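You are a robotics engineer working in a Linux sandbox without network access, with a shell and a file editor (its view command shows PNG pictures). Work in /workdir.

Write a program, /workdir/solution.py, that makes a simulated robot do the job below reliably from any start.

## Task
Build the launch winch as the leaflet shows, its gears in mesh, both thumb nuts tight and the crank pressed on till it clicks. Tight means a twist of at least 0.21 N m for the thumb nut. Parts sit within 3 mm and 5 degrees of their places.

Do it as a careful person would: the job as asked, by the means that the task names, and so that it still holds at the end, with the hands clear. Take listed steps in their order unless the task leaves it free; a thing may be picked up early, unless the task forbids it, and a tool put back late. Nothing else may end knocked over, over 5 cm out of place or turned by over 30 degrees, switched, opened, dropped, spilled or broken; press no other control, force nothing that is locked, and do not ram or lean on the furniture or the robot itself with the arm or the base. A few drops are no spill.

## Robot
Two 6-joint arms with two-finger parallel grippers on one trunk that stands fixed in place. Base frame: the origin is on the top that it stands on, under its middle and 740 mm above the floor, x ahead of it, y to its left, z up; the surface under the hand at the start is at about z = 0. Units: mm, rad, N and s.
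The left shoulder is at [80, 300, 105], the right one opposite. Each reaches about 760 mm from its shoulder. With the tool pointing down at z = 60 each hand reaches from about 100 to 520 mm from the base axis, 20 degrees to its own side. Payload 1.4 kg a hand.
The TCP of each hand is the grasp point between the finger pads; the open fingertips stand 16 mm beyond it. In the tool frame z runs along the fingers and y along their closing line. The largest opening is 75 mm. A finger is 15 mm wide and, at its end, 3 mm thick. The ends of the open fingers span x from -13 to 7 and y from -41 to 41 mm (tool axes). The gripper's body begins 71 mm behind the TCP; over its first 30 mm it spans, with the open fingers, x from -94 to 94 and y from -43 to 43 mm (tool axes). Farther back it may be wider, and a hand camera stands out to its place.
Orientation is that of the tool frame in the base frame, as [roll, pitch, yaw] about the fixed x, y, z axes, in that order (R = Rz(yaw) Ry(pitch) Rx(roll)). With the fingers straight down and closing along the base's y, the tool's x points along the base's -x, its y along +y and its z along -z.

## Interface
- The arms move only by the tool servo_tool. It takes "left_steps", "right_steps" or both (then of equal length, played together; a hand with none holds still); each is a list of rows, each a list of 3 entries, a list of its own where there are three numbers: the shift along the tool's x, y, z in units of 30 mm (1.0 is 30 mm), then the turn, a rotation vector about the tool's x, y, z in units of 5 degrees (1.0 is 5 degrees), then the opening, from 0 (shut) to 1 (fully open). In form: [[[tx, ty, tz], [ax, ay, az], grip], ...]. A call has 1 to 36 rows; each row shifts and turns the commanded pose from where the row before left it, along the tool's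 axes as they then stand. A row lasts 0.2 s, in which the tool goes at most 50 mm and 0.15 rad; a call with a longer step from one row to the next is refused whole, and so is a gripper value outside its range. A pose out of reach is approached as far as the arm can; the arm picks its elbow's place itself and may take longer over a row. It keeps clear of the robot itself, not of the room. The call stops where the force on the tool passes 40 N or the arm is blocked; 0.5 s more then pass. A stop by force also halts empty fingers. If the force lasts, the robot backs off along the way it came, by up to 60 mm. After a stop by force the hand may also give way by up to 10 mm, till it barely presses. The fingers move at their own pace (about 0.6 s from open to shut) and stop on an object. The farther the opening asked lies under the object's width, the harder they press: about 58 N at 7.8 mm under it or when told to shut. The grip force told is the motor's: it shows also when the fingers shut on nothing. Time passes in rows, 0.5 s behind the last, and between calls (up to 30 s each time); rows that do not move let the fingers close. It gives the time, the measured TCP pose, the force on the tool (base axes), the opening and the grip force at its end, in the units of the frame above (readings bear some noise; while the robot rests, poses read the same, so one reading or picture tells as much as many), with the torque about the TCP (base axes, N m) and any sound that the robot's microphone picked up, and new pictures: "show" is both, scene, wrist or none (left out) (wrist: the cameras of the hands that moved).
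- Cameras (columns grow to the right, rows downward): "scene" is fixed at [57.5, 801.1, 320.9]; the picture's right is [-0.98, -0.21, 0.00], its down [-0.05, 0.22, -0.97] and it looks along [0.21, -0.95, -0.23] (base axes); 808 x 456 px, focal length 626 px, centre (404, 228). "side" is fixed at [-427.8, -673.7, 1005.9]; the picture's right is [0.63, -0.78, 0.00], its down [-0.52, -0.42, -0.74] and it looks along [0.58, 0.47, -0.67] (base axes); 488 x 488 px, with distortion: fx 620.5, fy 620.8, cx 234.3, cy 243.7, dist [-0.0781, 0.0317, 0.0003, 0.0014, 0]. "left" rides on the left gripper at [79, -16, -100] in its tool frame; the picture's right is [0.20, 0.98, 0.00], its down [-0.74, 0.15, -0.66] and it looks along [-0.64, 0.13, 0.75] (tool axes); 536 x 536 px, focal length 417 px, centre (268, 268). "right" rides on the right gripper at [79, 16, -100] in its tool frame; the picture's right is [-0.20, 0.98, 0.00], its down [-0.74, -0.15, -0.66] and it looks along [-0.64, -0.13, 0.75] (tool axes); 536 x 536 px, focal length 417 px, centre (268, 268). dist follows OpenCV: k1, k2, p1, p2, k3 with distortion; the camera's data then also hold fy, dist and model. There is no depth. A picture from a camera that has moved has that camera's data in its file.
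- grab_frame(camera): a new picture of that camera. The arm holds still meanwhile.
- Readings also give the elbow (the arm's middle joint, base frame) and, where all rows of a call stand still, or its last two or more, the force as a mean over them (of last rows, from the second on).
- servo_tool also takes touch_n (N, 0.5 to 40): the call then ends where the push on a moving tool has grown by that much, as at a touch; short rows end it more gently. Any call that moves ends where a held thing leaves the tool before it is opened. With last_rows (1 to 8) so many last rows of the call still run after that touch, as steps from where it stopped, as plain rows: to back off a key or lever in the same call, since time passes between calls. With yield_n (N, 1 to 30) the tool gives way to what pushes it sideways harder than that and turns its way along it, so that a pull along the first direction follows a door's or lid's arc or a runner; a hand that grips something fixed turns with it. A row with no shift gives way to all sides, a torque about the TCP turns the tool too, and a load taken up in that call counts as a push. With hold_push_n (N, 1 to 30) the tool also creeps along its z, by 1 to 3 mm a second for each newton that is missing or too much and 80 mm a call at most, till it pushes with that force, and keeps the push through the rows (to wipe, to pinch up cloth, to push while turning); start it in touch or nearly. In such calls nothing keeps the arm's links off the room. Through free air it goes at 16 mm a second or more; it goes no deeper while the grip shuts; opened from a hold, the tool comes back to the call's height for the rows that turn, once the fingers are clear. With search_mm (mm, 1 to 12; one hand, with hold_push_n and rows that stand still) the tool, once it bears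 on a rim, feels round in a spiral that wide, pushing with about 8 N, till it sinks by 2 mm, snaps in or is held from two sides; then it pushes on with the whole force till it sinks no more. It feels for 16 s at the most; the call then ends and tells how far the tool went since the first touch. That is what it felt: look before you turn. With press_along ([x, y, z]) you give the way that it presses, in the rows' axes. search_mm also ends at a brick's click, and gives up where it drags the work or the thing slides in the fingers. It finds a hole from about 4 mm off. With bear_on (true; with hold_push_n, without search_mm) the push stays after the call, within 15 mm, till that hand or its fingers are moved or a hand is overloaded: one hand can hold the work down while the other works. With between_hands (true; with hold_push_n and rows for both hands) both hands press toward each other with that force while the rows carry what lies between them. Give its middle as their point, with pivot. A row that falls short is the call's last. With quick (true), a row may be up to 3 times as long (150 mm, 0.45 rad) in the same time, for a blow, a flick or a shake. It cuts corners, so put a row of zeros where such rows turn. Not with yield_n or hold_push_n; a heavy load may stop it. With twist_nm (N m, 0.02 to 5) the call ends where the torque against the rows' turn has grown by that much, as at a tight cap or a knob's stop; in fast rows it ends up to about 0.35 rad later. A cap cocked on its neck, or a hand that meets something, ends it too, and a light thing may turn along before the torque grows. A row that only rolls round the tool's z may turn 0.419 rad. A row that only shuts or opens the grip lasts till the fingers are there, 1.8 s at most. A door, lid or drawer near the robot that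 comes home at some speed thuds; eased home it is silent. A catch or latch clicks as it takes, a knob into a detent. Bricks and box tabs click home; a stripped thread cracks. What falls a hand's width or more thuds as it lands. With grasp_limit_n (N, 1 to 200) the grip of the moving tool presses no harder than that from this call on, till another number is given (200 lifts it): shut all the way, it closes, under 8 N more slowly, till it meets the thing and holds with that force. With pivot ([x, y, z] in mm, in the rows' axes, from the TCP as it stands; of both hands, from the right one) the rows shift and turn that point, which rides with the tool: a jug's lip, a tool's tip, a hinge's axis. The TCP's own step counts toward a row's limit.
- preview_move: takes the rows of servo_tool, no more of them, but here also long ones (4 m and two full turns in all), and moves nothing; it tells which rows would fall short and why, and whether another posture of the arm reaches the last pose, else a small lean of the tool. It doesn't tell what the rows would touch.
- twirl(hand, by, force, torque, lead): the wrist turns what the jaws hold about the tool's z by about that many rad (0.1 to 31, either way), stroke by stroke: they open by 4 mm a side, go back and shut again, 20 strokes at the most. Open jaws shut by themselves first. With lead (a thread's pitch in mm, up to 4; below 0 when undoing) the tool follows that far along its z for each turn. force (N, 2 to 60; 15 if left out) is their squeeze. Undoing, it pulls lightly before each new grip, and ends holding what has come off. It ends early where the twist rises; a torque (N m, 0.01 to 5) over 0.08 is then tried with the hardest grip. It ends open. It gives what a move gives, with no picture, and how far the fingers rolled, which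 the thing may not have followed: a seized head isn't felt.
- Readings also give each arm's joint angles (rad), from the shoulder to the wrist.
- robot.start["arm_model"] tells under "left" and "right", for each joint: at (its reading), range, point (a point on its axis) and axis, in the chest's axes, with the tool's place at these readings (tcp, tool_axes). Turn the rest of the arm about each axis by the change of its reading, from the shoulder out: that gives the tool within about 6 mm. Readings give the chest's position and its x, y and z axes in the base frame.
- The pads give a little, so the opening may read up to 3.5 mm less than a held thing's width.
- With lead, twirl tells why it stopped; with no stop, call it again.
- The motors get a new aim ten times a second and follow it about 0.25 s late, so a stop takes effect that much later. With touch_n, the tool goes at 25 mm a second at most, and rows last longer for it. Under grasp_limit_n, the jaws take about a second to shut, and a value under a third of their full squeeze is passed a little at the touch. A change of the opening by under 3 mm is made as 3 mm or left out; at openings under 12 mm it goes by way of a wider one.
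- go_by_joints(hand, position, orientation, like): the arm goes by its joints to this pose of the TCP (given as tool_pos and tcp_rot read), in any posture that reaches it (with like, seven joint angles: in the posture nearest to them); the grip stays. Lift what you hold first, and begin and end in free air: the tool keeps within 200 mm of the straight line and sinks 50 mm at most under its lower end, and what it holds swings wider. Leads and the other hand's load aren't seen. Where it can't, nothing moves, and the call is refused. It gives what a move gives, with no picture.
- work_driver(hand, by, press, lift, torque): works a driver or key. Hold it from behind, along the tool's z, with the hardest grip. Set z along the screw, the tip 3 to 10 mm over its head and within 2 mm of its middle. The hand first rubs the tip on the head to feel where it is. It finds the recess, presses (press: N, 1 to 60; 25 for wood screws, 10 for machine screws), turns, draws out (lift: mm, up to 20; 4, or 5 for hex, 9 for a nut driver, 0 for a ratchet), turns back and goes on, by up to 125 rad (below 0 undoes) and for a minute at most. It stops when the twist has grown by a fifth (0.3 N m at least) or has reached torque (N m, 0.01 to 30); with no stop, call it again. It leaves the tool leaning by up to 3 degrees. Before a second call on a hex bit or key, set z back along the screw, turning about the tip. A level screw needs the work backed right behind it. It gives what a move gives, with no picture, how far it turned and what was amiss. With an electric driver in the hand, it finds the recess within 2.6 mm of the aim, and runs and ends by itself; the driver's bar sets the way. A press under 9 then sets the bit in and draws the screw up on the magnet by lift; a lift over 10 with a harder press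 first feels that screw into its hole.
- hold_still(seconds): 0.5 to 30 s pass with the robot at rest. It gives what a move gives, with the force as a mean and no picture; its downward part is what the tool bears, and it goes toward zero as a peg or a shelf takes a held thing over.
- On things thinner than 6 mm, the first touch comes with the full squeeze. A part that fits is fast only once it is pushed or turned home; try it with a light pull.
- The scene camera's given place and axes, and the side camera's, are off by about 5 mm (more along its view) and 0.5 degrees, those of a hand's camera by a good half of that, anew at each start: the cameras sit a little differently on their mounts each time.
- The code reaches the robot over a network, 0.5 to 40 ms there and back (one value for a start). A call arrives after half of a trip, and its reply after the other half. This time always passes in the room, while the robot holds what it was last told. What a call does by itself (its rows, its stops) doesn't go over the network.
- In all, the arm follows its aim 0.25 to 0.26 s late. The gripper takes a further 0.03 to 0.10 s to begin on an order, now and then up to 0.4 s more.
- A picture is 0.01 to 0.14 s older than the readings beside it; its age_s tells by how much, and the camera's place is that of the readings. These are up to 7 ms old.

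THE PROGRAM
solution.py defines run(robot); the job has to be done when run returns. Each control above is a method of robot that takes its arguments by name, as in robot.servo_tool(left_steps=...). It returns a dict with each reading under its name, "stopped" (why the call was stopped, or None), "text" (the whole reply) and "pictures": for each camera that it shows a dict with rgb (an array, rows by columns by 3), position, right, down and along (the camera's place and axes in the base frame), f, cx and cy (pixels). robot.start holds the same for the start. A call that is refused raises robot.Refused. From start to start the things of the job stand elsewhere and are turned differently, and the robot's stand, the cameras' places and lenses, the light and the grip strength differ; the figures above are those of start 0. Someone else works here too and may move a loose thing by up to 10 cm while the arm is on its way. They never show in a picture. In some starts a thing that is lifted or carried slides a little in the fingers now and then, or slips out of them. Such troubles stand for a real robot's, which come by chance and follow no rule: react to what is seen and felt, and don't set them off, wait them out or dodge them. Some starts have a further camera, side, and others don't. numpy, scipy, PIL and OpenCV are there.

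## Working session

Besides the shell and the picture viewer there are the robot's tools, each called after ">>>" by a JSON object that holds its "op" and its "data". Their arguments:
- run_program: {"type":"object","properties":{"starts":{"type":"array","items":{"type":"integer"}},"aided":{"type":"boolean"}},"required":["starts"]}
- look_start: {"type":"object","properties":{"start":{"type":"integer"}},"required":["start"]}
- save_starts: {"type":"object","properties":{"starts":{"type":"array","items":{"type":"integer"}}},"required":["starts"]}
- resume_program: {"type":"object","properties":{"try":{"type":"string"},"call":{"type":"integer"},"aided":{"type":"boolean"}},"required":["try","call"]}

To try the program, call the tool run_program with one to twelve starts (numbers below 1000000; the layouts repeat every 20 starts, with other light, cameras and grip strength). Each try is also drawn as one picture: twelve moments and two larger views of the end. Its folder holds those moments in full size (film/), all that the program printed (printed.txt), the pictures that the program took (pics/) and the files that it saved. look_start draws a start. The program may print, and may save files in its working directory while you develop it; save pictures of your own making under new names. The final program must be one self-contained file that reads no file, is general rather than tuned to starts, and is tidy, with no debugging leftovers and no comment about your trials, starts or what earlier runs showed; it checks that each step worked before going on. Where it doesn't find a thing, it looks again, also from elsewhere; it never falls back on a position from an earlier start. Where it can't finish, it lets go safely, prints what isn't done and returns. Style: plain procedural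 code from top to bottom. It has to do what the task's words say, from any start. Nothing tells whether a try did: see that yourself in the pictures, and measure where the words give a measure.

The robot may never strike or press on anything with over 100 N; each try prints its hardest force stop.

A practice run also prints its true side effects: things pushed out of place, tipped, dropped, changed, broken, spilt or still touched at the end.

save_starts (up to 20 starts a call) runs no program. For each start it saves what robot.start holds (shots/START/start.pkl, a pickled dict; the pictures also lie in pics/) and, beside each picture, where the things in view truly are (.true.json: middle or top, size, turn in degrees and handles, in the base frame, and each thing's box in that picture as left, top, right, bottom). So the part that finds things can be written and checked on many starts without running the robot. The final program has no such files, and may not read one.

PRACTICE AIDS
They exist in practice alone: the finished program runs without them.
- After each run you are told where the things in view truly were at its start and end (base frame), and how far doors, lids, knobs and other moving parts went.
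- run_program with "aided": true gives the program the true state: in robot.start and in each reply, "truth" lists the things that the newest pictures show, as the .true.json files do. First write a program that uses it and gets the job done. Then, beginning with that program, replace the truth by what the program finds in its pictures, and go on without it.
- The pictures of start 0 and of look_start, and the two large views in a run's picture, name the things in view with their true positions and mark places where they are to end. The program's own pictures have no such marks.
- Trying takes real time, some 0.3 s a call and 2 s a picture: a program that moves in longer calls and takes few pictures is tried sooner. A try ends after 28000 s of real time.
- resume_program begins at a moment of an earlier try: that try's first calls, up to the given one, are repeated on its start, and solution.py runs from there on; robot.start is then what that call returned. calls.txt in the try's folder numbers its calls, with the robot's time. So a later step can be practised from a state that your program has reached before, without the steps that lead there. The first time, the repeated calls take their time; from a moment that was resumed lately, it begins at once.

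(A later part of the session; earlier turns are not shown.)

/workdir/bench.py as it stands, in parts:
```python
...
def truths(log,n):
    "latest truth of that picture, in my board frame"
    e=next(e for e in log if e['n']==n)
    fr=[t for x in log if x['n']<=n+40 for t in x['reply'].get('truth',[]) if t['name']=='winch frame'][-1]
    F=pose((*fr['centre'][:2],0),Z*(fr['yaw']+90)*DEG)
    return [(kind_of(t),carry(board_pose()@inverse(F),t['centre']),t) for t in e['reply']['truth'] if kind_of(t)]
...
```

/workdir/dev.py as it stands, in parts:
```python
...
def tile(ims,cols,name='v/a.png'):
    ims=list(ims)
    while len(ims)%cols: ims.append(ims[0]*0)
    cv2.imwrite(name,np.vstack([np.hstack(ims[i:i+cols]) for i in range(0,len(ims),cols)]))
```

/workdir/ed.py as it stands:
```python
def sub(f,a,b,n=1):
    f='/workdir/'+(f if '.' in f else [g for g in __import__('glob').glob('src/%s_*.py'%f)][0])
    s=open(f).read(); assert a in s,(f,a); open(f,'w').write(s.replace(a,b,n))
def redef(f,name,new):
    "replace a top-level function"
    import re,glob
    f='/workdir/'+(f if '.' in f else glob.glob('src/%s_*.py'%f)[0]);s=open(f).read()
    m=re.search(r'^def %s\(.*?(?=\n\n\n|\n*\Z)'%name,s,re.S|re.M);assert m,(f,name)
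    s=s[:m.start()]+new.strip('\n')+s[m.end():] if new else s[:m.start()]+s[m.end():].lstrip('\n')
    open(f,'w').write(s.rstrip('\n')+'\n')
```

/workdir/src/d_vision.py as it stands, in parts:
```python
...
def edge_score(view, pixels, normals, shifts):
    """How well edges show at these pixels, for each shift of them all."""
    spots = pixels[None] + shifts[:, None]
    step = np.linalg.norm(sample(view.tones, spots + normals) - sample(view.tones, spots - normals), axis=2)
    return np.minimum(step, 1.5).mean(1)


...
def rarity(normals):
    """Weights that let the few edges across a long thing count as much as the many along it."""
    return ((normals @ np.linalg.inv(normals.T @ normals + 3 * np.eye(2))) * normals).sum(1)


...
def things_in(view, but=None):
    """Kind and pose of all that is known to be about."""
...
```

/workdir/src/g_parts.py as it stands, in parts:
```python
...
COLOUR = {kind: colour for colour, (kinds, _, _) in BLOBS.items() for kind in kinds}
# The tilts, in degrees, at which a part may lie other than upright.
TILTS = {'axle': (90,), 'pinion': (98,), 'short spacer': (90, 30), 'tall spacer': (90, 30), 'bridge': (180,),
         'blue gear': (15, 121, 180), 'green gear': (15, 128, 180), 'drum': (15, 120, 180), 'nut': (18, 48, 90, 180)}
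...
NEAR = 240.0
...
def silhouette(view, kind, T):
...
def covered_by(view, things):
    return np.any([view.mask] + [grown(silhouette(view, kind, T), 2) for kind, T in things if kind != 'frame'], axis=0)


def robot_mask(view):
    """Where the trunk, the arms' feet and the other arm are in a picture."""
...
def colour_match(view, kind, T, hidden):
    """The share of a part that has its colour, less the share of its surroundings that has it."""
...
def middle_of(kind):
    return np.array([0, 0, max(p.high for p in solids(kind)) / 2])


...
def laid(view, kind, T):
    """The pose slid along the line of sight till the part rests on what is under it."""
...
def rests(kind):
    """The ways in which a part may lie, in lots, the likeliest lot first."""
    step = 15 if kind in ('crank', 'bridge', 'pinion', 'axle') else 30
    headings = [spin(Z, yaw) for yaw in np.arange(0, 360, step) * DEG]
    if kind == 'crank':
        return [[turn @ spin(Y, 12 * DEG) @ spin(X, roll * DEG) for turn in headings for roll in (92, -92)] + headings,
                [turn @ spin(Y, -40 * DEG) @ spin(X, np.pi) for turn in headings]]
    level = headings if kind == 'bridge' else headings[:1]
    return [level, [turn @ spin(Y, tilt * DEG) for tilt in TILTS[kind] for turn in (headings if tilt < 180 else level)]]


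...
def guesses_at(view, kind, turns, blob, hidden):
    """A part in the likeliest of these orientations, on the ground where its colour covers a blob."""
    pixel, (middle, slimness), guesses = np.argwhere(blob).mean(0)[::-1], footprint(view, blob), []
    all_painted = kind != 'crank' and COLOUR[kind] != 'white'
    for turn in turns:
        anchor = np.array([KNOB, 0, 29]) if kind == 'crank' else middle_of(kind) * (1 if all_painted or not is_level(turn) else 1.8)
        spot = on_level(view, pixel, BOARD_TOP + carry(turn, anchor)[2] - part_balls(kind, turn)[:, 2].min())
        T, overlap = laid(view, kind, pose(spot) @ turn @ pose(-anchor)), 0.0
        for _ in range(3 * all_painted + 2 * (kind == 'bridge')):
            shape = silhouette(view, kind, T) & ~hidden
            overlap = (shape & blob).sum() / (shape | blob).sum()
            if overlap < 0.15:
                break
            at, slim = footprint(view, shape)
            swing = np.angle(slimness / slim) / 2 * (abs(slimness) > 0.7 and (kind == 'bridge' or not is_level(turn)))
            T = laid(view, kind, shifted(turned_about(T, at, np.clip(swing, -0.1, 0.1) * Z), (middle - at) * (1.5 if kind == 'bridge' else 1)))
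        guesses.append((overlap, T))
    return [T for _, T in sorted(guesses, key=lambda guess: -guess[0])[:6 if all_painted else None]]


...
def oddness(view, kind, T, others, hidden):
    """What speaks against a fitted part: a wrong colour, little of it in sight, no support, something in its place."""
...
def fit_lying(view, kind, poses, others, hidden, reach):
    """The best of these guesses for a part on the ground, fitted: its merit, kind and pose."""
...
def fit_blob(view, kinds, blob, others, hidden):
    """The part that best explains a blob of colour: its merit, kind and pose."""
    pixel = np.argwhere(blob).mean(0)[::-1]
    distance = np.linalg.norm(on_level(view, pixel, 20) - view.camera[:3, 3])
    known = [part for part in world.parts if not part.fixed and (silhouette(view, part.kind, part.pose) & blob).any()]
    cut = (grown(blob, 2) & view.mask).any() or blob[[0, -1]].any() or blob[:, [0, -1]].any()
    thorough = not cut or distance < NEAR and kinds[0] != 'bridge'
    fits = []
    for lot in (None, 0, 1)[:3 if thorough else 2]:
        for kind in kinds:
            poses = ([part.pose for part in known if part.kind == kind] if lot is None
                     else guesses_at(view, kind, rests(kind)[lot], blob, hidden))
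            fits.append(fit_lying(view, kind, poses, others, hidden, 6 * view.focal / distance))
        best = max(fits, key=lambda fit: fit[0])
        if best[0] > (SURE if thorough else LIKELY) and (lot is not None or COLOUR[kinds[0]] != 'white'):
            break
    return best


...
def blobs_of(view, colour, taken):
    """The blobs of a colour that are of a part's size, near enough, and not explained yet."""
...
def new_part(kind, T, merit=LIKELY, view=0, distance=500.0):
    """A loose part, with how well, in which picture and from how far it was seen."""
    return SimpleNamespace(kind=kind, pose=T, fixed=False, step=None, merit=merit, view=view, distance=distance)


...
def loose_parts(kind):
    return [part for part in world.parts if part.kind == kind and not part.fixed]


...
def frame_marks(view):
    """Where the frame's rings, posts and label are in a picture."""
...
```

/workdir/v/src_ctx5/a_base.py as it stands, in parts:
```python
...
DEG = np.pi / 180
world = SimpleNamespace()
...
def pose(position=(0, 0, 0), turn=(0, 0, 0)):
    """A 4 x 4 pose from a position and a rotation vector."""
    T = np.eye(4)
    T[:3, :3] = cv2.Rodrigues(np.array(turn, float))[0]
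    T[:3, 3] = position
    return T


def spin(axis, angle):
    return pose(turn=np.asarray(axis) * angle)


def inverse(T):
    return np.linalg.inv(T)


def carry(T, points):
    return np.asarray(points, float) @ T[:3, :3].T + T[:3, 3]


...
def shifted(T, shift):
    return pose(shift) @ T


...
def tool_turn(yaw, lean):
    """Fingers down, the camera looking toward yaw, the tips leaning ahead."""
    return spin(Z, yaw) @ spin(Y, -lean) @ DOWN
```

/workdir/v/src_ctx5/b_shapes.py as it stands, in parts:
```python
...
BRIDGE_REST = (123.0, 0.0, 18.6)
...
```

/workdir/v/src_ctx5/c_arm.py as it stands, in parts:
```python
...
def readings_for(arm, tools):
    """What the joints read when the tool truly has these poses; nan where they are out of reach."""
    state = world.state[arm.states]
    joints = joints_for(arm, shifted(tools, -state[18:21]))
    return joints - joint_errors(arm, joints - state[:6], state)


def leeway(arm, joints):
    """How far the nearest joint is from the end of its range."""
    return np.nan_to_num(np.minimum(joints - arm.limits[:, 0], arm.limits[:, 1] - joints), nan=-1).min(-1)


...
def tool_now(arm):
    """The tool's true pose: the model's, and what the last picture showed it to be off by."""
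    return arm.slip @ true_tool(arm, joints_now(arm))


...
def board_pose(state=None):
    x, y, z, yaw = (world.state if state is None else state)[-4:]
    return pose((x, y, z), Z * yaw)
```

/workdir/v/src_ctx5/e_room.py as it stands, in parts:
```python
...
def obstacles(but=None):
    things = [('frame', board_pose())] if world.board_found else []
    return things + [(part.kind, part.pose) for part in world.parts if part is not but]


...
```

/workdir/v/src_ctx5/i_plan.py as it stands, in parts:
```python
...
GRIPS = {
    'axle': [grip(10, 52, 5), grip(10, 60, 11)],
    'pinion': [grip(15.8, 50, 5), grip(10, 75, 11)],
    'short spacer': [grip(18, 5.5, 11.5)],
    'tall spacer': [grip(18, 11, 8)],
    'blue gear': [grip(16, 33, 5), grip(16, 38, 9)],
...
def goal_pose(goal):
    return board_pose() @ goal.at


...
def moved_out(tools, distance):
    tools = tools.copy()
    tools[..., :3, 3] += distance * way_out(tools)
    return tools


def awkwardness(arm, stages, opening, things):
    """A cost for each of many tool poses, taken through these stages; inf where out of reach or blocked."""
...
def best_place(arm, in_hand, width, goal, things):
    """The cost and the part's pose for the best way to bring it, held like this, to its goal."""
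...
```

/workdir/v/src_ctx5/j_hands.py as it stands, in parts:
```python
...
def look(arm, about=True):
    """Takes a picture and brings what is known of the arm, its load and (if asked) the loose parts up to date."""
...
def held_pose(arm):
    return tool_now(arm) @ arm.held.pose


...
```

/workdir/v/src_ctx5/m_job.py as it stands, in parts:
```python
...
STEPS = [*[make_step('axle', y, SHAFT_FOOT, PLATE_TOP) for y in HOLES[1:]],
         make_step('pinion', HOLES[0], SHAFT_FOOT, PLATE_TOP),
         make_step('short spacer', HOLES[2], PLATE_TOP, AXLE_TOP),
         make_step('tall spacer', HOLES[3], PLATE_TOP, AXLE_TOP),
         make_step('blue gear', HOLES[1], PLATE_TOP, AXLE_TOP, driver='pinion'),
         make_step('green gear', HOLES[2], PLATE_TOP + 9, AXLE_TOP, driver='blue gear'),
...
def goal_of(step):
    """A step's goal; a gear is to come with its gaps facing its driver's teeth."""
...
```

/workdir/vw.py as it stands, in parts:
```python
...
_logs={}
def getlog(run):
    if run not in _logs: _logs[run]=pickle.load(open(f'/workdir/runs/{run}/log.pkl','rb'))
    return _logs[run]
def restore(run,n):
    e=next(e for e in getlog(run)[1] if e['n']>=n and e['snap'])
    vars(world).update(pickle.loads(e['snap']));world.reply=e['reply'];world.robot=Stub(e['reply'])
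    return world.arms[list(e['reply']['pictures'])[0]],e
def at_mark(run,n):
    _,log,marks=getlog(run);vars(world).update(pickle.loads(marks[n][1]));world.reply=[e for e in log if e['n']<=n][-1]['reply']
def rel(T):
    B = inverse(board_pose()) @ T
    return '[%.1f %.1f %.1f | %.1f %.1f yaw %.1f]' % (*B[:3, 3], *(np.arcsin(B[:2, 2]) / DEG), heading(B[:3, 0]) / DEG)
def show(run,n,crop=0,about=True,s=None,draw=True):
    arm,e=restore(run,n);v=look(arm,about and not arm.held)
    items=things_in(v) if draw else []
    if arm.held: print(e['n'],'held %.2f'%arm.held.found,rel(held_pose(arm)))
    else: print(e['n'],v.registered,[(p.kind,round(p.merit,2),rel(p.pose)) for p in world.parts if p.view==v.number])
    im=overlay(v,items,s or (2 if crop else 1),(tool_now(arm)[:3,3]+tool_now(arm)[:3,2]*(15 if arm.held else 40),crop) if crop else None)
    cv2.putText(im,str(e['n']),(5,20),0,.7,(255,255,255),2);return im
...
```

View /workdir/v/a.png

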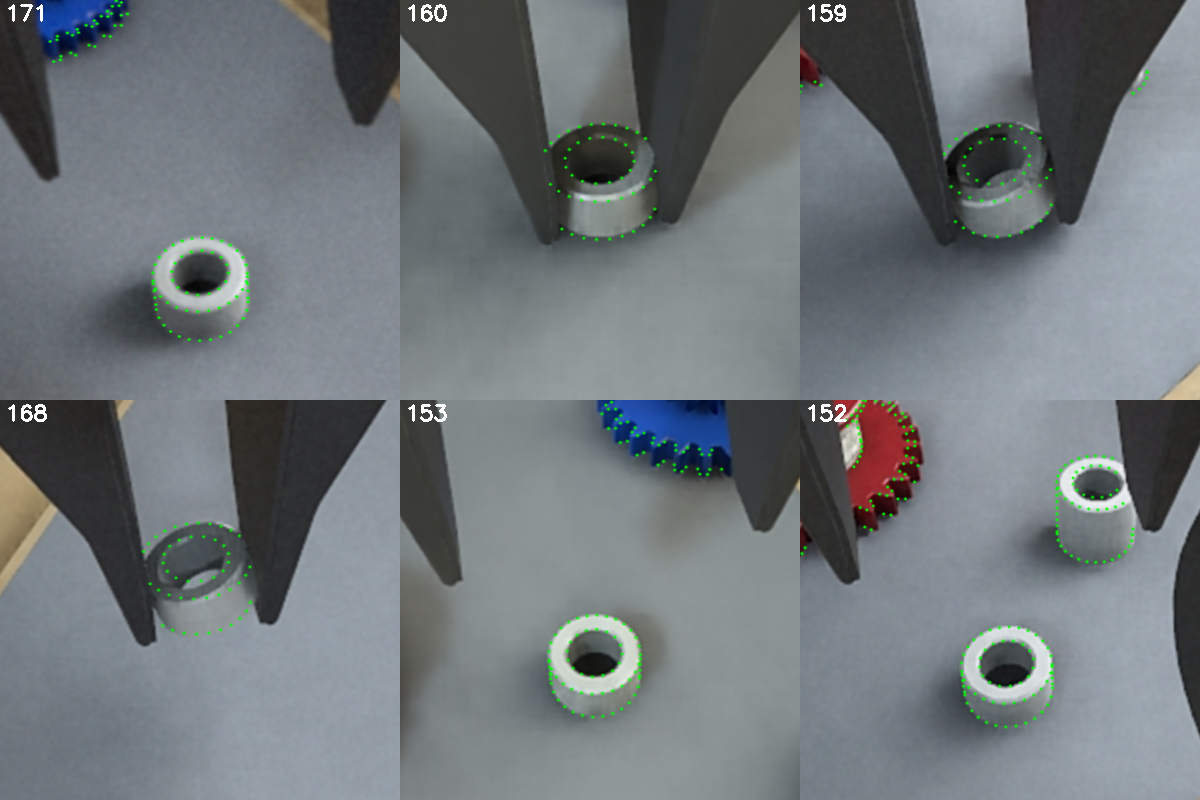

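```bash
cd /workdir && export OMP_NUM_THREADS=1 && python3 - <<'P'
from bench import *
from vw import _logs
for run in ['015_start%d'%k for k in (2,3,5,8,13,14,19)]+['009_start1','009_start12']:
    log=getlog(run)[1];seen={}
    for e in log:
        if e['snap'] and b'spacer' in e['snap']:
            arm,_=restore(run,e['n'])
            if arm.held and 'spacer' in arm.held.kind and seen.get(arm.held.kind,0)<2:
                k=arm.held.kind;seen[k]=seen.get(k,0)+1;v=look(arm,False);T=tool_now(arm)
                for kk,c,t in truths(log,e['n']):
                    if kk==k: print(run[4:],e['n'],k[:5],'R' if v.registered else '-','true tilt',t['tilt'],'z',t['foot_top_z'],'in hand true',carry(inverse(T),c).round(0),'est',carry(arm.held.pose,middle_of(k)).round(1),'%.2f'%arm.held.found,'tilt %.0f'%(np.arccos(held_pose(arm)[2,2])/DEG),'w',e['reply'][arm.hand+'_grip_width'])
    _logs.clear()
P
```

```text
start2 152 short - true tilt 0 z [10.0, 19.0] in hand true [-1. -1. 12.] est [-1.1 -0.2 12.8] 0.90 tilt 0 w 15.9
start2 156 short R true tilt 1 z [111.0, 120.0] in hand true [ 0.  0. 11.] est [-1.  -0.2 12.5] 0.75 tilt 0 w 15.9
start2 179 tall  R true tilt 0 z [9.0, 27.0] in hand true [0. 0. 9.] est [-0.1 -0.   9.8] 0.87 tilt 0 w 15.9
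start2 183 tall  R true tilt 1 z [110.0, 128.0] in hand true [1. 0. 9.] est [0.1 0.  9.6] 0.84 tilt 1 w 15.9
start3 160 short - true tilt 2 z [10.0, 20.0] in hand true [-1. -2. 11.] est [0.1 0.1 9.3] 0.74 tilt 2 w 16.8
start5 202 short R true tilt 0 z [9.0, 18.0] in hand true [-1.  1. 11.] est [ 0.   0.  13.4] 0.91 tilt 1 w 15.7
start5 206 short R true tilt 1 z [111.0, 121.0] in hand true [ 1. -0. 11.] est [ 0.2 -0.  13.3] 0.94 tilt 1 w 15.7
start5 229 tall  R true tilt 0 z [9.0, 27.0] in hand true [0. 0. 9.] est [ 0.1 -0.1 10. ] 0.95 tilt 0 w 16.3
start5 233 tall  R true tilt 0 z [110.0, 128.0] in hand true [ 1. -0.  9.] est [ 0.2 -0.1 10. ] 0.88 tilt 0 w 16.3
start8 196 short R true tilt 3 z [10.0, 20.0] in hand true [ 2. -1.  9.] est [ 1.  -0.4 11.9] 0.74 tilt 0 w 16.9
start8 200 short R true tilt 1 z [111.0, 121.0] in hand true [ 2. -0. 10.] est [ 1.3 -0.4 11.6] 0.69 tilt 1 w 16.8
start8 241 tall  R true tilt 0 z [9.0, 27.0] in hand true [ 0. -0.  9.] est [-0.2 -0.3  9.3] 0.89 tilt 0 w 16.5
start8 245 tall  R true tilt 0 z [111.0, 129.0] in hand true [ 0. -0.  8.] est [ 0.1 -0.3  8.9] 0.85 tilt 1 w 16.5
start13 186 short R true tilt 1 z [9.0, 18.0] in hand true [ 1.  1. 12.] est [ 0.4 -0.  13.6] 0.92 tilt 1 w 15.8
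start13 190 short R true tilt 2 z [110.0, 119.0] in hand true [ 0.  0. 12.] est [ 0.4 -0.1 13.5] 0.78 tilt 0 w 15.5
start13 216 tall  R true tilt 0 z [10.0, 28.0] in hand true [2. 0. 7.] est [ 1.3 -0.3  8.9] 0.92 tilt 0 w 15.8
start13 220 tall  R true tilt 1 z [110.0, 128.0] in hand true [2. 0. 7.] est [ 1.4 -0.2  8.9] 0.81 tilt 1 w 15.8
start14 178 short R true tilt 0 z [10.0, 19.0] in hand true [ 0. -0. 11.] est [-1.  -0.4 12.6] 0.88 tilt 1 w 16.0
start14 182 short R true tilt 1 z [111.0, 120.0] in hand true [ 0. -1. 11.] est [-0.9 -0.4 12.6] 0.75 tilt 0 w 16.0
start14 208 tall  R true tilt 0 z [9.0, 27.0] in hand true [ 1. -0.  8.] est [ 1.  -0.5  8.5] 0.80 tilt 0 w 16.0
start14 212 tall  R true tilt 1 z [107.0, 126.0] in hand true [ 2. -0.  8.] est [ 1.1 -0.4  8.3] 0.82 tilt 0 w 16.0
start19 159 short - true tilt 15 z [11.0, 26.0] in hand true [0. 1. 9.] est [-1.2  0.1 10.9] 0.58 tilt 1 w 17.2
start19 168 short - true tilt 17 z [35.0, 51.0] in hand true [-1. -0.  5.] est [-1.5  0.1 10.7] 0.46 tilt 5 w 17.2
start19 219 tall  R true tilt 0 z [9.0, 27.0] in hand true [-0. -0.  8.] est [ 0.7 -0.1  7.7] 0.92 tilt 0 w 15.8
start19 223 tall  R true tilt 0 z [110.0, 128.0] in hand true [-0. -0.  8.] est [ 0.4 -0.2  8.1] 0.80 tilt 1 w 15.8Traceback (most recent call last):
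  File "<stdin>", line 9, in <module>
  File "/workdir/src/j_hands.py", line 68, in look
    measure_held(view)
    ~~~~~~~~~~~~^^^^^^
  File "/workdir/src/j_hands.py", line 54, in measure_held
    held.found, T = fit(held.pose, held.taken, 1.0, 1.5)
                    ~~~^^^^^^^^^^^^^^^^^^^^^^^^^^^^^^^^^
  File "/workdir/src/j_hands.py", line 51, in fit
    T, found = fit_part(view, held.kind, tool @ start, doubt, others, tool @ centre)
               ~~~~~~~~^^^^^^^^^^^^^^^^^^^^^^^^^^^^^^^^^^^^^^^^^^^^^^^^^^^^^^^^^^^^^
  File "/workdir/src/g_parts.py", line 194, in fit_part
    for start in matched(view, kind, [T @ spin(Z, 2 * np.pi * turn) for turn in turns], others, reach)[:1]:
                 ~~~~~~~^^^^^^^^^^^^^^^^^^^^^^^^^^^^^^^^^^^^^^^^^^^^^^^^^^^^^^^^^^^^^^^^^^^^^^^^^^^^^^
  File "/workdir/src/g_parts.py", line 178, in matched
    points, ways = visible_edges(view, view.camera, kind, T, others)
                   ~~~~~~~~~~~~~^^^^^^^^^^^^^^^^^^^^^^^^^^^^^^^^^^^^
  File "/workdir/src/d_vision.py", line 182, in visible_edges
    keep = before_hand(view, camera, carry(T, points)) if held else in_sight(view, project(view, camera, carry(T, points)))
           ~~~~~~~~~~~^^^^^^^^^^^^^^^^^^^^^^^^^^^^^^^^
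  File "/workdir/src/d_vision.py", line 79, in before_hand
    fingers = view.arm.held.fingers[spots[..., 1], spots[..., 0]]
              ^^^^^^^^^^^^^^^^^^^^^
AttributeError: 'types.SimpleNamespace' object has no attribute 'fingers'
```

```bash
cd /workdir && export OMP_NUM_THREADS=1 && ./tr 015_start19 327 333; grep -h -A2 'opening 0 ' runs/015_start*/trace.txt | grep -o 'held 0\.[0-9]*' | sort | awk '{printf "%s ", $2}'; python3 - <<'P'
from bench import *
_,log,marks=getlog('015_start19');n=max(n for n in marks if n<=329);at_mark('015_start19',n)
for p in world.parts: print(p.kind,p.fixed,round(p.merit,2),rel(p.pose))
part=loose_parts('bridge')[0];goal=goal_of(STEPS[9]);things=obstacles(part)
for arm in world.arms.values():
  for lean in (-24,-16,-8,0,8,16,24):
    hold=GRIPS['bridge'][0]
    tools=part.pose@hold.frame@np.array([tool_turn(y,lean*DEG) for y in hold.headings])@pose(-hold.beyond*Z)
    c=awkwardness(arm,[moved_out(tools,u) for u in (0,18,40)],40,things)
    print(arm.hand,lean,c,leeway(arm,readings_for(arm,tools)),[best_place(arm,inverse(t)@part.pose,26,goal,things)[0] for t in tools],[leeway(arm,readings_for(arm,shifted(goal_pose(goal),48*Z)@inverse(part.pose)@t)) for t in tools])
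P
```

```text
#327 look r pic 109 reg tool [-0.3 -63.0 107.1 | 0.5 8.0 yaw -92.4]
#327 check drum True 0.86 [0.0 -62.8 44.1 | 0.1 -0.2 yaw 72.7]
#327 === STEP bridge 0
#327 plan bridge [124.2 48.7 24.7 | -0.1 -0.0 yaw 179.9] None
#328 follow r [124.5 23.8 79.7 | -0.0 4.0 yaw -89.4] miss 2.6 F[-2.2 -0.5 0.2] w75.0
#329 look r pic 110 reg tool [122.9 25.0 83.3 | -0.1 4.7 yaw -89.9]
#329 plan bridge [123.5 43.7 24.6 | 0.0 0.0 yaw -180.0] None
#329 relay None
#329 ! set_in the bridge cannot be taken as it lies
#332 plan bridge [123.5 43.7 24.6 | 0.0 0.0 yaw -180.0] None
#332 relay None
#332 ! set_in the bridge cannot be taken as it lies
#332 plan bridge [123.5 43.7 24.6 | 0.0 0.0 yaw -180.0] None
#332 relay None
#332 ! set_in the bridge cannot be taken as it lies
#332 plan bridge [123.5 43.7 24.6 | 0.0 0.0 yaw -180.0] None
#332 relay None
#332 ! set_in the bridge cannot be taken as it lies
#332 Traceback (most recent call last):
0.58 0.62 0.63 0.64 0.65 0.65 0.66 0.70 0.72 0.74 0.74 0.74 0.75 0.76 0.76 0.76 0.77 0.77 0.78 0.79 0.79 0.79 0.79 0.80 0.80 0.80 0.80 0.81 0.81 0.81 0.81 0.81 0.82 0.82 0.82 0.83 0.83 0.83 0.83 0.83 0.84 0.84 0.84 0.84 0.85 0.85 0.85 0.85 0.85 0.85 0.86 0.86 0.86 0.86 0.86 0.87 0.87 0.87 0.87 0.87 0.88 0.88 0.88 0.89 0.89 0.89 0.89 0.89 0.90 0.90 0.90 0.90 0.90 0.91 0.91 0.91 0.92 0.92 0.92 0.92 0.92 0.93 0.93 0.93 0.94 0.94 0.95 0.95 0.97 bridge False 0.81 [124.2 48.7 24.7 | -0.1 -0.0 yaw 179.9]
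crank False 0.85 [114.4 162.9 20.0 | -46.0 44.0 yaw -134.2]
nut False 0.94 [-22.2 165.0 9.1 | -0.0 0.0 yaw -1.6]
axle True 0.92 [0.1 17.1 12.6 | 0.3 0.0 yaw -30.1]
axle True 0.88 [0.1 -22.9 12.4 | 0.5 0.0 yaw -15.5]
axle True 0.92 [0.1 -63.0 12.5 | 0.3 0.0 yaw -15.3]
pinion True 0.94 [0.0 56.7 13.3 | -0.1 -0.5 yaw 89.9]
short spacer True 0.87 [0.4 -23.0 26.5 | 0.1 -0.5 yaw 134.6]
tall spacer True 0.8 [0.0 -62.9 26.7 | -0.3 -0.4 yaw 0.8]
blue gear True 0.96 [0.4 17.2 26.4 | -0.1 0.1 yaw 25.6]
green gear True 0.95 [0.8 -23.0 35.6 | 0.1 -0.1 yaw 40.5]
nut False 0.88 [7.9 -296.5 9.6 | 0.0 -0.0 yaw 0.9]
drum True 0.86 [0.0 -62.8 44.1 | 0.1 -0.2 yaw 72.7]
right -24 [inf inf] [-1.   -1.64] [np.float64(inf), np.float64(inf)] [array([-0.07]), array([-0.01])]
right -16 [inf inf] [-1.   -1.63] [np.float64(inf), np.float64(inf)] [array([0.03]), array([-0.1])]
right -8 [inf inf] [-1.   -1.61] [np.float64(2.497962703552723), np.float64(inf)] [array([0.13]), array([-0.18])]
right 0 [inf inf] [-1.26 -1.58] [np.float64(1.7314532710586998), np.float64(inf)] [array([0.23]), array([-0.27])]
right 8 [inf inf] [-1.32 -1.65] [np.float64(1.302200828042758), np.float64(inf)] [array([0.32]), array([-0.35])]
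right 16 [inf inf] [-1.35 -1.69] [np.float64(1.4334231669299975), np.float64(inf)] [array([0.41]), array([-0.43])]
right 24 [inf inf] [-1.38 -1.78] [np.float64(1.5974352630187911), np.float64(inf)] [array([0.49]), array([-0.52])]
left -24 [inf inf] [-1.22 -1.  ] [np.float64(inf), np.float64(inf)] [array([-0.62]), array([-1.])]
left -16 [inf inf] [-1.18 -1.  ] [np.float64(inf), np.float64(inf)] [array([-0.62]), array([-1.])]
left -8 [inf inf] [-1.08 -1.  ] [np.float64(inf), np.float64(inf)] [array([-0.64]), array([-1.])]
left 0 [inf inf] [-1. -1.] [np.float64(inf), np.float64(inf)] [array([-0.66]), array([-1.])]
left 8 [inf inf] [-1. -1.] [np.float64(inf), np.float64(inf)] [array([-0.69]), array([-0.06])]
left 16 [inf inf] [-1. -1.] [np.float64(inf), np.float64(1.6114824002805448)] [array([-1.]), array([0.25])]
left 24 [inf inf] [-1. -1.] [np.float64(inf), np.float64(1.573666152682371)] [array([-1.]), array([0.49])]
```

```bash
cd /workdir && export OMP_NUM_THREADS=1 && python3 - <<'P'
from bench import *
log=getlog('015_start19')[1];last=None
for e in log:
    for t in e['reply'].get('truth',[]):
        if t['name']=='bridge plate' and (t['centre'],t['yaw'])!=last: last=(t['centre'],t['yaw']);print(e['n'],last,t['tilt'])
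lastp=None
for e in log:
    if e['snap']:
        w=pickle.loads(e['snap']);b=[p for p in w['parts'] if p.kind=='bridge']
        if b and w['board_found']:
            vars(world).update(w);r=[(np.round((inverse(board_pose())@p.pose)[:3,3]/3)*3).tolist() for p in b]
            if r!=lastp: print(e['n'],[(rel(p.pose),round(p.merit,2)) for p in b])
            lastp=r
tile([show('015_start19',329),show('015_start19',299)],2)
P
```

```text
1 ([358.0, -110.0, 23.0], -90.0) 0
7 [('[124.2 48.7 24.7 | -0.1 -0.0 yaw 179.9]', np.float64(0.81))]
329 True [('crank', np.float64(0.85), '[114.4 162.9 20.0 | -46.0 44.0 yaw -134.2]')]
299 True []
```

View /workdir/v/a.png

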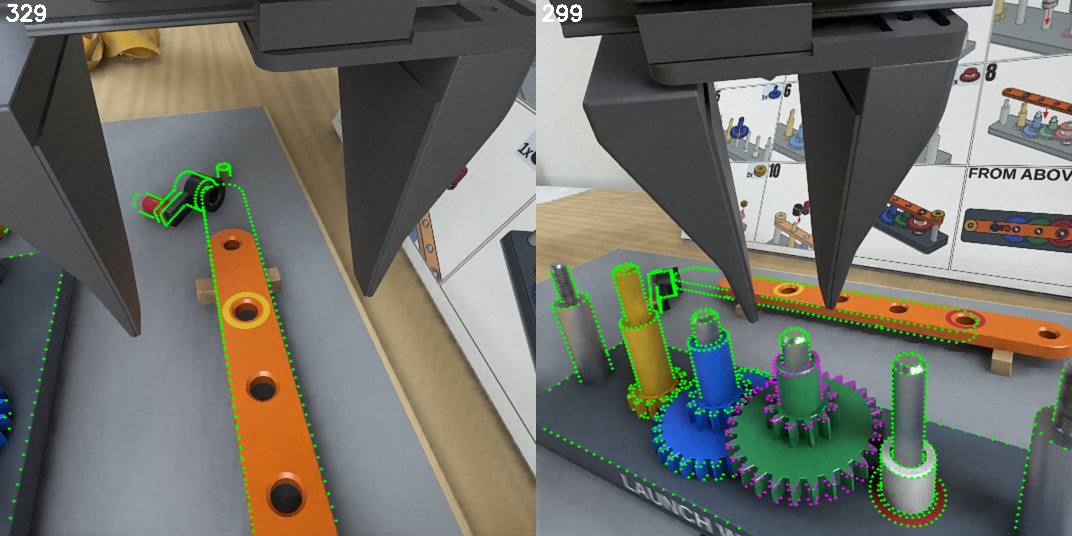

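```bash
cd /workdir && export OMP_NUM_THREADS=1 && cat > t24.py <<'P'
from bench import *
for run,n in (('015_start19',329),('015_start19',299),('015_start2',297),('015_start8',266),('015_start14',99)):
    arm,e=restore(run,n);world.parts=[p for p in world.parts if p.kind!='bridge'];v=look(arm,False)
    others=things_in(v);hidden=covered_by(v,others)|frame_marks(v)
    R=board_pose()@pose(BRIDGE_REST)
    m,k,T=fit_lying(v,'bridge',[R],others,hidden,10);print(n,'rest %.2f'%m,T is not None and (rel(T),'odd %.2f col %.2f'%(oddness(v,k,T,others,hidden),colour_match(v,k,T,hidden))))
    for b,a in blobs_of(v,'orange',hidden|robot_mask(v)):
        G=guesses_at(v,'bridge',rests('bridge')[0],b,hidden);print('  blob',round(a),[rel(g) for g in G[:3]])
        m,k,T=fit_lying(v,'bridge',G,others,hidden,10);print('   ->%.2f'%m,T is not None and rel(T))
P
python3 t24.py
```

```text
329 rest 0.92 ('[123.5 1.1 17.0 | -0.0 -0.1 yaw 0.0]', 'odd 0.03 col 0.85')
  blob 2582 ['[123.3 -5.0 18.5 | 0.0 0.0 yaw 0.0]', '[123.3 -5.0 18.5 | 0.0 0.0 yaw -180.0]', '[123.2 -5.7 18.5 | 0.0 0.0 yaw -0.0]']
   ->0.00 False
299 rest 0.96 ('[122.8 -0.0 18.7 | 0.0 0.1 yaw -0.1]', 'odd 0.00 col 0.80')
  blob 2698 ['[121.9 -48.2 18.6 | 0.0 0.0 yaw -0.9]', '[121.9 -48.2 18.6 | 0.0 0.0 yaw 179.1]', '[122.9 -47.9 18.6 | 0.0 0.0 yaw 179.1]']
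   ->0.14 [123.0 -45.9 18.5 | -0.0 -0.0 yaw -179.9]
297 rest 0.97 ('[123.5 0.0 18.5 | 0.1 -0.1 yaw -0.1]', 'odd 0.00 col 0.85')
  blob 2001 ['[123.3 -52.8 18.5 | 0.0 0.0 yaw 0.5]', '[123.3 -52.8 18.5 | 0.0 0.0 yaw -179.5]', '[123.6 -71.9 18.5 | 0.0 0.0 yaw 0.6]']
   ->0.59 [123.7 -39.8 18.0 | 0.1 -0.0 yaw 0.1]
266 rest 0.91 ('[122.7 -0.4 19.0 | 0.0 -0.1 yaw -0.0]', 'odd 0.01 col 0.85')
  blob 1908 ['[123.3 -39.2 18.6 | 0.0 0.0 yaw -2.2]', '[123.3 -39.2 18.6 | 0.0 0.0 yaw 177.8]', '[124.1 -11.8 18.6 | 0.0 0.0 yaw 178.3]']
   ->0.89 [122.6 -0.5 19.1 | 0.0 -0.0 yaw -0.0]
99 rest 0.90 ('[123.3 0.1 18.5 | -0.0 -0.2 yaw 0.1]', 'odd 0.01 col 0.83')
  blob 1581 ['[126.2 110.9 18.5 | 0.0 0.0 yaw 178.3]', '[126.2 110.9 18.5 | 0.0 0.0 yaw -1.7]', '[126.1 103.4 18.5 | 0.0 0.0 yaw -1.5]']
   ->0.79 [123.1 114.0 18.9 | -0.0 0.0 yaw 179.8]
```

```bash
cd /workdir && export OMP_NUM_THREADS=1 && python3 - <<'P'
from ed import *
# bridge guesses
sub('g',"'tall spacer': (90, 30), 'bridge': (180,),","'tall spacer': (90, 30), 'bridge': (),")
sub('g',"TILTS = {'axle': (90,), 'pinion'","TILTS = {'pinion'")
sub('g',"('crank', 'bridge', 'pinion', 'axle')","('crank', 'bridge', 'pinion')")
sub('g',"""        for _ in range(3 * all_painted + 2 * (kind == 'bridge')):""","""        for _ in range(3 * all_painted):""")
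sub('g',"""(middle - at) * (1.5 if kind == 'bridge' else 1)))""","""middle - at))""")
sub('g',"""    return [T for _, T in sorted(guesses, key=lambda guess: -guess[0])[:6 if all_painted else None]]""",
"""    poses = [T for _, T in sorted(guesses, key=lambda guess: -guess[0])[:6 if all_painted else None]]
    if kind == 'bridge' and poses:
        return [poses[0] @ spin(Z, turn) @ pose(along * Y) for turn in (0, np.pi) for along in range(-100, 101, 5)]
    return poses""")
sub('g',"""    known = [part for part in world.parts if not part.fixed and (silhouette(view, part.kind, part.pose) & blob).any()]
""","""    known = [part for part in world.parts + [new_part('bridge', board_pose() @ pose(BRIDGE_REST))]
             if not part.fixed and (silhouette(view, part.kind, part.pose) & blob).any()]
""")
sub('g',"thorough = not cut or distance < NEAR and kinds[0] != 'bridge'","thorough = not cut or distance < NEAR or kinds[0] == 'bridge'")
sub('d',"    return np.minimum(step, 1.5).mean(1)","    return np.average(np.minimum(step, 1.5), axis=1, weights=rarity(normals) + 1e-9)")
P
python3 t24.py; python3 bench.py
```

```text
329 rest 0.92 ('[123.5 1.1 17.0 | -0.0 -0.1 yaw 0.0]', 'odd 0.03 col 0.85')
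  blob 2582 ['[123.4 -99.3 18.5 | 0.0 0.0 yaw 0.0]', '[123.4 -94.3 18.5 | 0.0 0.0 yaw 0.0]', '[123.4 -89.3 18.5 | 0.0 0.0 yaw 0.0]']
   ->0.92 [123.5 1.2 17.0 | -0.0 -0.1 yaw 0.0]
299 rest 0.96 ('[122.8 -0.0 18.7 | 0.0 0.1 yaw -0.1]', 'odd 0.00 col 0.80')
  blob 2698 ['[120.9 -147.4 18.6 | 0.0 0.0 yaw -1.0]', '[121.0 -142.4 18.6 | 0.0 0.0 yaw -1.0]', '[121.1 -137.4 18.6 | 0.0 0.0 yaw -1.0]']
   ->0.96 [122.7 -0.0 18.7 | 0.0 0.1 yaw -0.1]
297 rest 0.97 ('[123.5 0.0 18.5 | 0.1 -0.1 yaw -0.1]', 'odd 0.00 col 0.85')
  blob 2001 ['[124.7 -159.5 18.5 | 0.0 0.0 yaw 0.8]', '[124.6 -154.5 18.5 | 0.0 0.0 yaw 0.8]', '[124.5 -149.5 18.5 | 0.0 0.0 yaw 0.8]']
   ->0.97 [123.4 -0.0 18.5 | 0.1 -0.1 yaw -0.1]
266 rest 0.91 ('[122.7 -0.4 19.0 | 0.0 -0.1 yaw -0.0]', 'odd 0.01 col 0.85')
  blob 1908 ['[120.9 -122.3 18.6 | 0.0 0.0 yaw -1.8]', '[121.0 -117.3 18.6 | 0.0 0.0 yaw -1.8]', '[121.2 -112.3 18.6 | 0.0 0.0 yaw -1.8]']
   ->0.90 [122.7 -0.4 19.0 | 0.0 -0.1 yaw -0.0]
99 rest 0.90 ('[123.3 0.1 18.5 | -0.0 -0.2 yaw 0.1]', 'odd 0.01 col 0.83')
  blob 1581 ['[128.7 199.2 18.5 | 0.0 0.0 yaw 178.4]', '[128.5 194.2 18.5 | 0.0 0.0 yaw 178.4]', '[128.4 189.2 18.5 | 0.0 0.0 yaw 178.4]']
   ->0.79 [123.0 114.0 18.9 | -0.0 0.0 yaw 179.8]
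time/pic 1.21 pics 242
axle          near {'ok': 42, 'MISS': 2}  far {'ok': 29, 'MISS': 1}
pinion        near {'ok': 6, 'OFF': 1}  far {'ok': 17, 'MISS': 1, 'OFF': 3}
short spacer  near {'GHOST': 1}  far {'ok': 29, 'OFF': 3, 'GHOST': 3}
tall spacer   near {}  far {'ok': 21, 'OFF': 1, 'KIND': 4}
blue gear     near {'ok': 3}  far {'ok': 27, 'OFF': 2}
green gear    near {'ok': 5}  far {'MISS': 1, 'ok': 50}
drum          near {'ok': 5, 'OFF': 1}  far {'ok': 36, 'MISS': 2, 'OFF': 1, 'KIND': 1}
bridge        near {'ok': 11}  far {'ok': 110, 'MISS': 8, 'GHOST': 1, 'OFF': 1}
nut           near {'ok': 20}  far {'ok': 87, 'OFF': 4, 'GHOST': 1, 'MISS': 3}
crank         near {'MISS': 2, 'ok': 7, 'TILT': 1, 'GHOST': 1}  far {'ok': 56, 'OFF': 2, 'MISS': 7, 'GHOST': 2}
start2 #143 crank MISS d234 reg m0.00 [0. 0. 0.] tilt 0/91
start4 #23 nut GHOST d440 reg m0.77 [-162.  294.    7.] tilt 0/0
start4 #33 axle MISS d223 NOREG m0.00 [0. 0. 0.] tilt 0/0
start10 #34 short spacer GHOST d295 reg m0.66 [-56. 312.  18.] tilt 0/0
start10 #39 crank GHOST d311 reg m0.64 [71. 91. 19.] tilt 0/0
start10 #71 crank TILT d226 reg m0.66 [ 3. -1.  0.] tilt 143/91
start13 #65 crank MISS d236 reg m0.00 [ 0. -0.  0.] tilt 0/91
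start13 #153 pinion OFF d168 reg m0.69 [-1.  4. -1.] tilt 0/0
start13 #207 crank GHOST d163 reg m0.68 [ 58. -92.  19.] tilt 0/0
start14 #7 short spacer GHOST d377 reg m0.62 [  35. -177.   18.] tilt 0/0
start14 #20 short spacer GHOST d420 reg m0.68 [-100.  314.   18.] tilt 0/0
start17 #20 crank GHOST d304 NOREG m0.62 [ 61. 216.  19.] tilt 0/0
start17 #25 drum OFF d223 reg m0.77 [-2.  2. -6.] tilt 0/0
start19 #26 axle MISS d193 NOREG m0.00 [0. 0. 0.] tilt 0/0
start19 #39 short spacer GHOST d230 reg m0.60 [-39. 297.  18.] tilt 0/0
```

```bash
cd /workdir && export OMP_NUM_THREADS=1 && python3 - <<'P'
from ed import *
sub('g',"""        T, overlap = laid(view, kind, pose(spot) @ turn @ pose(-anchor)), 0.0
""","""        T = laid(view, kind, pose(spot) @ turn @ pose(-anchor))
        overlap = colour_match(view, kind, T, hidden) if kind == 'crank' else 0.0
""")
sub('g',"[:6 if all_painted else None]]","[:None if COLOUR[kind] == 'white' else 6]]")
P
cat > t24.py <<'P'
from bench import *
for run,n in (('015_start13',65),('015_start13',257),('015_start13',207),('015_start10',39),('015_start17',20)):
    arm,e=restore(run,n);world.parts=[p for p in world.parts if p.kind!='crank'];v=look(arm,False)
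    others=things_in(v);hidden=covered_by(v,others)|frame_marks(v)
    print(n,[carry(inverse(board_pose()),c) for k,c,t in truths(getlog(run)[1],n) if k=='crank'])
    for b,a in blobs_of(v,'red',hidden|robot_mask(v)):
        G=guesses_at(v,'crank',rests('crank')[0],b,hidden);print('  blob',round(a),[(rel(g),round(colour_match(v,'crank',g,hidden),2)) for g in G[:2]])
        m,k,T=fit_lying(v,'crank',G,others,hidden,11);print('   ->%.2f'%m,T is not None and (rel(T),carry(inverse(board_pose())@T,(9.2,0,19.5)),oddness(v,k,T,others,hidden)))
P
python3 t24.py
```

```text
65 [array([ 74., -67.,  19.])]
  blob 158 [('[98.1 -70.4 21.4 | -60.2 29.7 yaw -119.3]', np.float64(0.82)), ('[95.3 -61.1 21.4 | -75.2 14.7 yaw -104.3]', np.float64(0.81))]
   ->0.42 ('[95.1 -68.0 21.5 | -61.3 28.6 yaw -118.6]', array([ 73.54, -66.7 ,  21.79]), np.float64(0.20066212044621123))
257 [array([ 74., -67.,  19.])]
  blob 217 [('[96.4 -68.7 21.5 | -60.2 29.7 yaw -119.3]', np.float64(0.79)), ('[93.7 -59.5 21.5 | -75.1 14.7 yaw -104.3]', np.float64(0.64))]
   ->0.61 ('[95.8 -70.1 22.8 | -56.3 32.6 yaw -121.9]', array([ 74.8 , -67.33,  18.99]), np.float64(0.04734253574725699))
207 [array([ 74., -67.,  19.])]
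  blob 201 [('[96.7 -69.2 21.5 | -60.2 29.7 yaw -119.3]', np.float64(0.79)), ('[74.5 -109.0 21.3 | -61.0 28.9 yaw 60.7]', np.float64(0.77))]
   ->0.68 ('[69.0 -110.5 22.3 | -54.9 34.2 yaw 55.2]', array([ 58.25, -92.  ,  19.46]), np.float64(0.11225296129652879))
39 [array([ 66., 125.,  19.])]
  blob 148 [('[75.4 73.7 21.5 | 30.7 59.2 yaw 149.7]', np.float64(0.8)), ('[65.8 73.7 21.5 | 45.7 44.2 yaw 134.7]', np.float64(0.78))]
   ->0.64 ('[61.7 71.9 21.1 | 49.1 40.9 yaw 130.7]', array([70.66, 91.39, 19.06]), np.float64(0.26113636363636356))
20 [array([ 88., 203.,  19.])]
  blob 168 [('[40.9 227.8 21.5 | 43.8 -46.2 yaw 44.2]', np.float64(0.74)), ('[40.9 218.1 21.5 | 58.7 -31.2 yaw 59.2]', np.float64(0.71))]
   ->0.65 ('[48.3 198.9 20.3 | 11.2 78.6 yaw -11.5]', array([ 61.01, 216.19,  18.5 ]), np.float64(0.1474623460014562))
```

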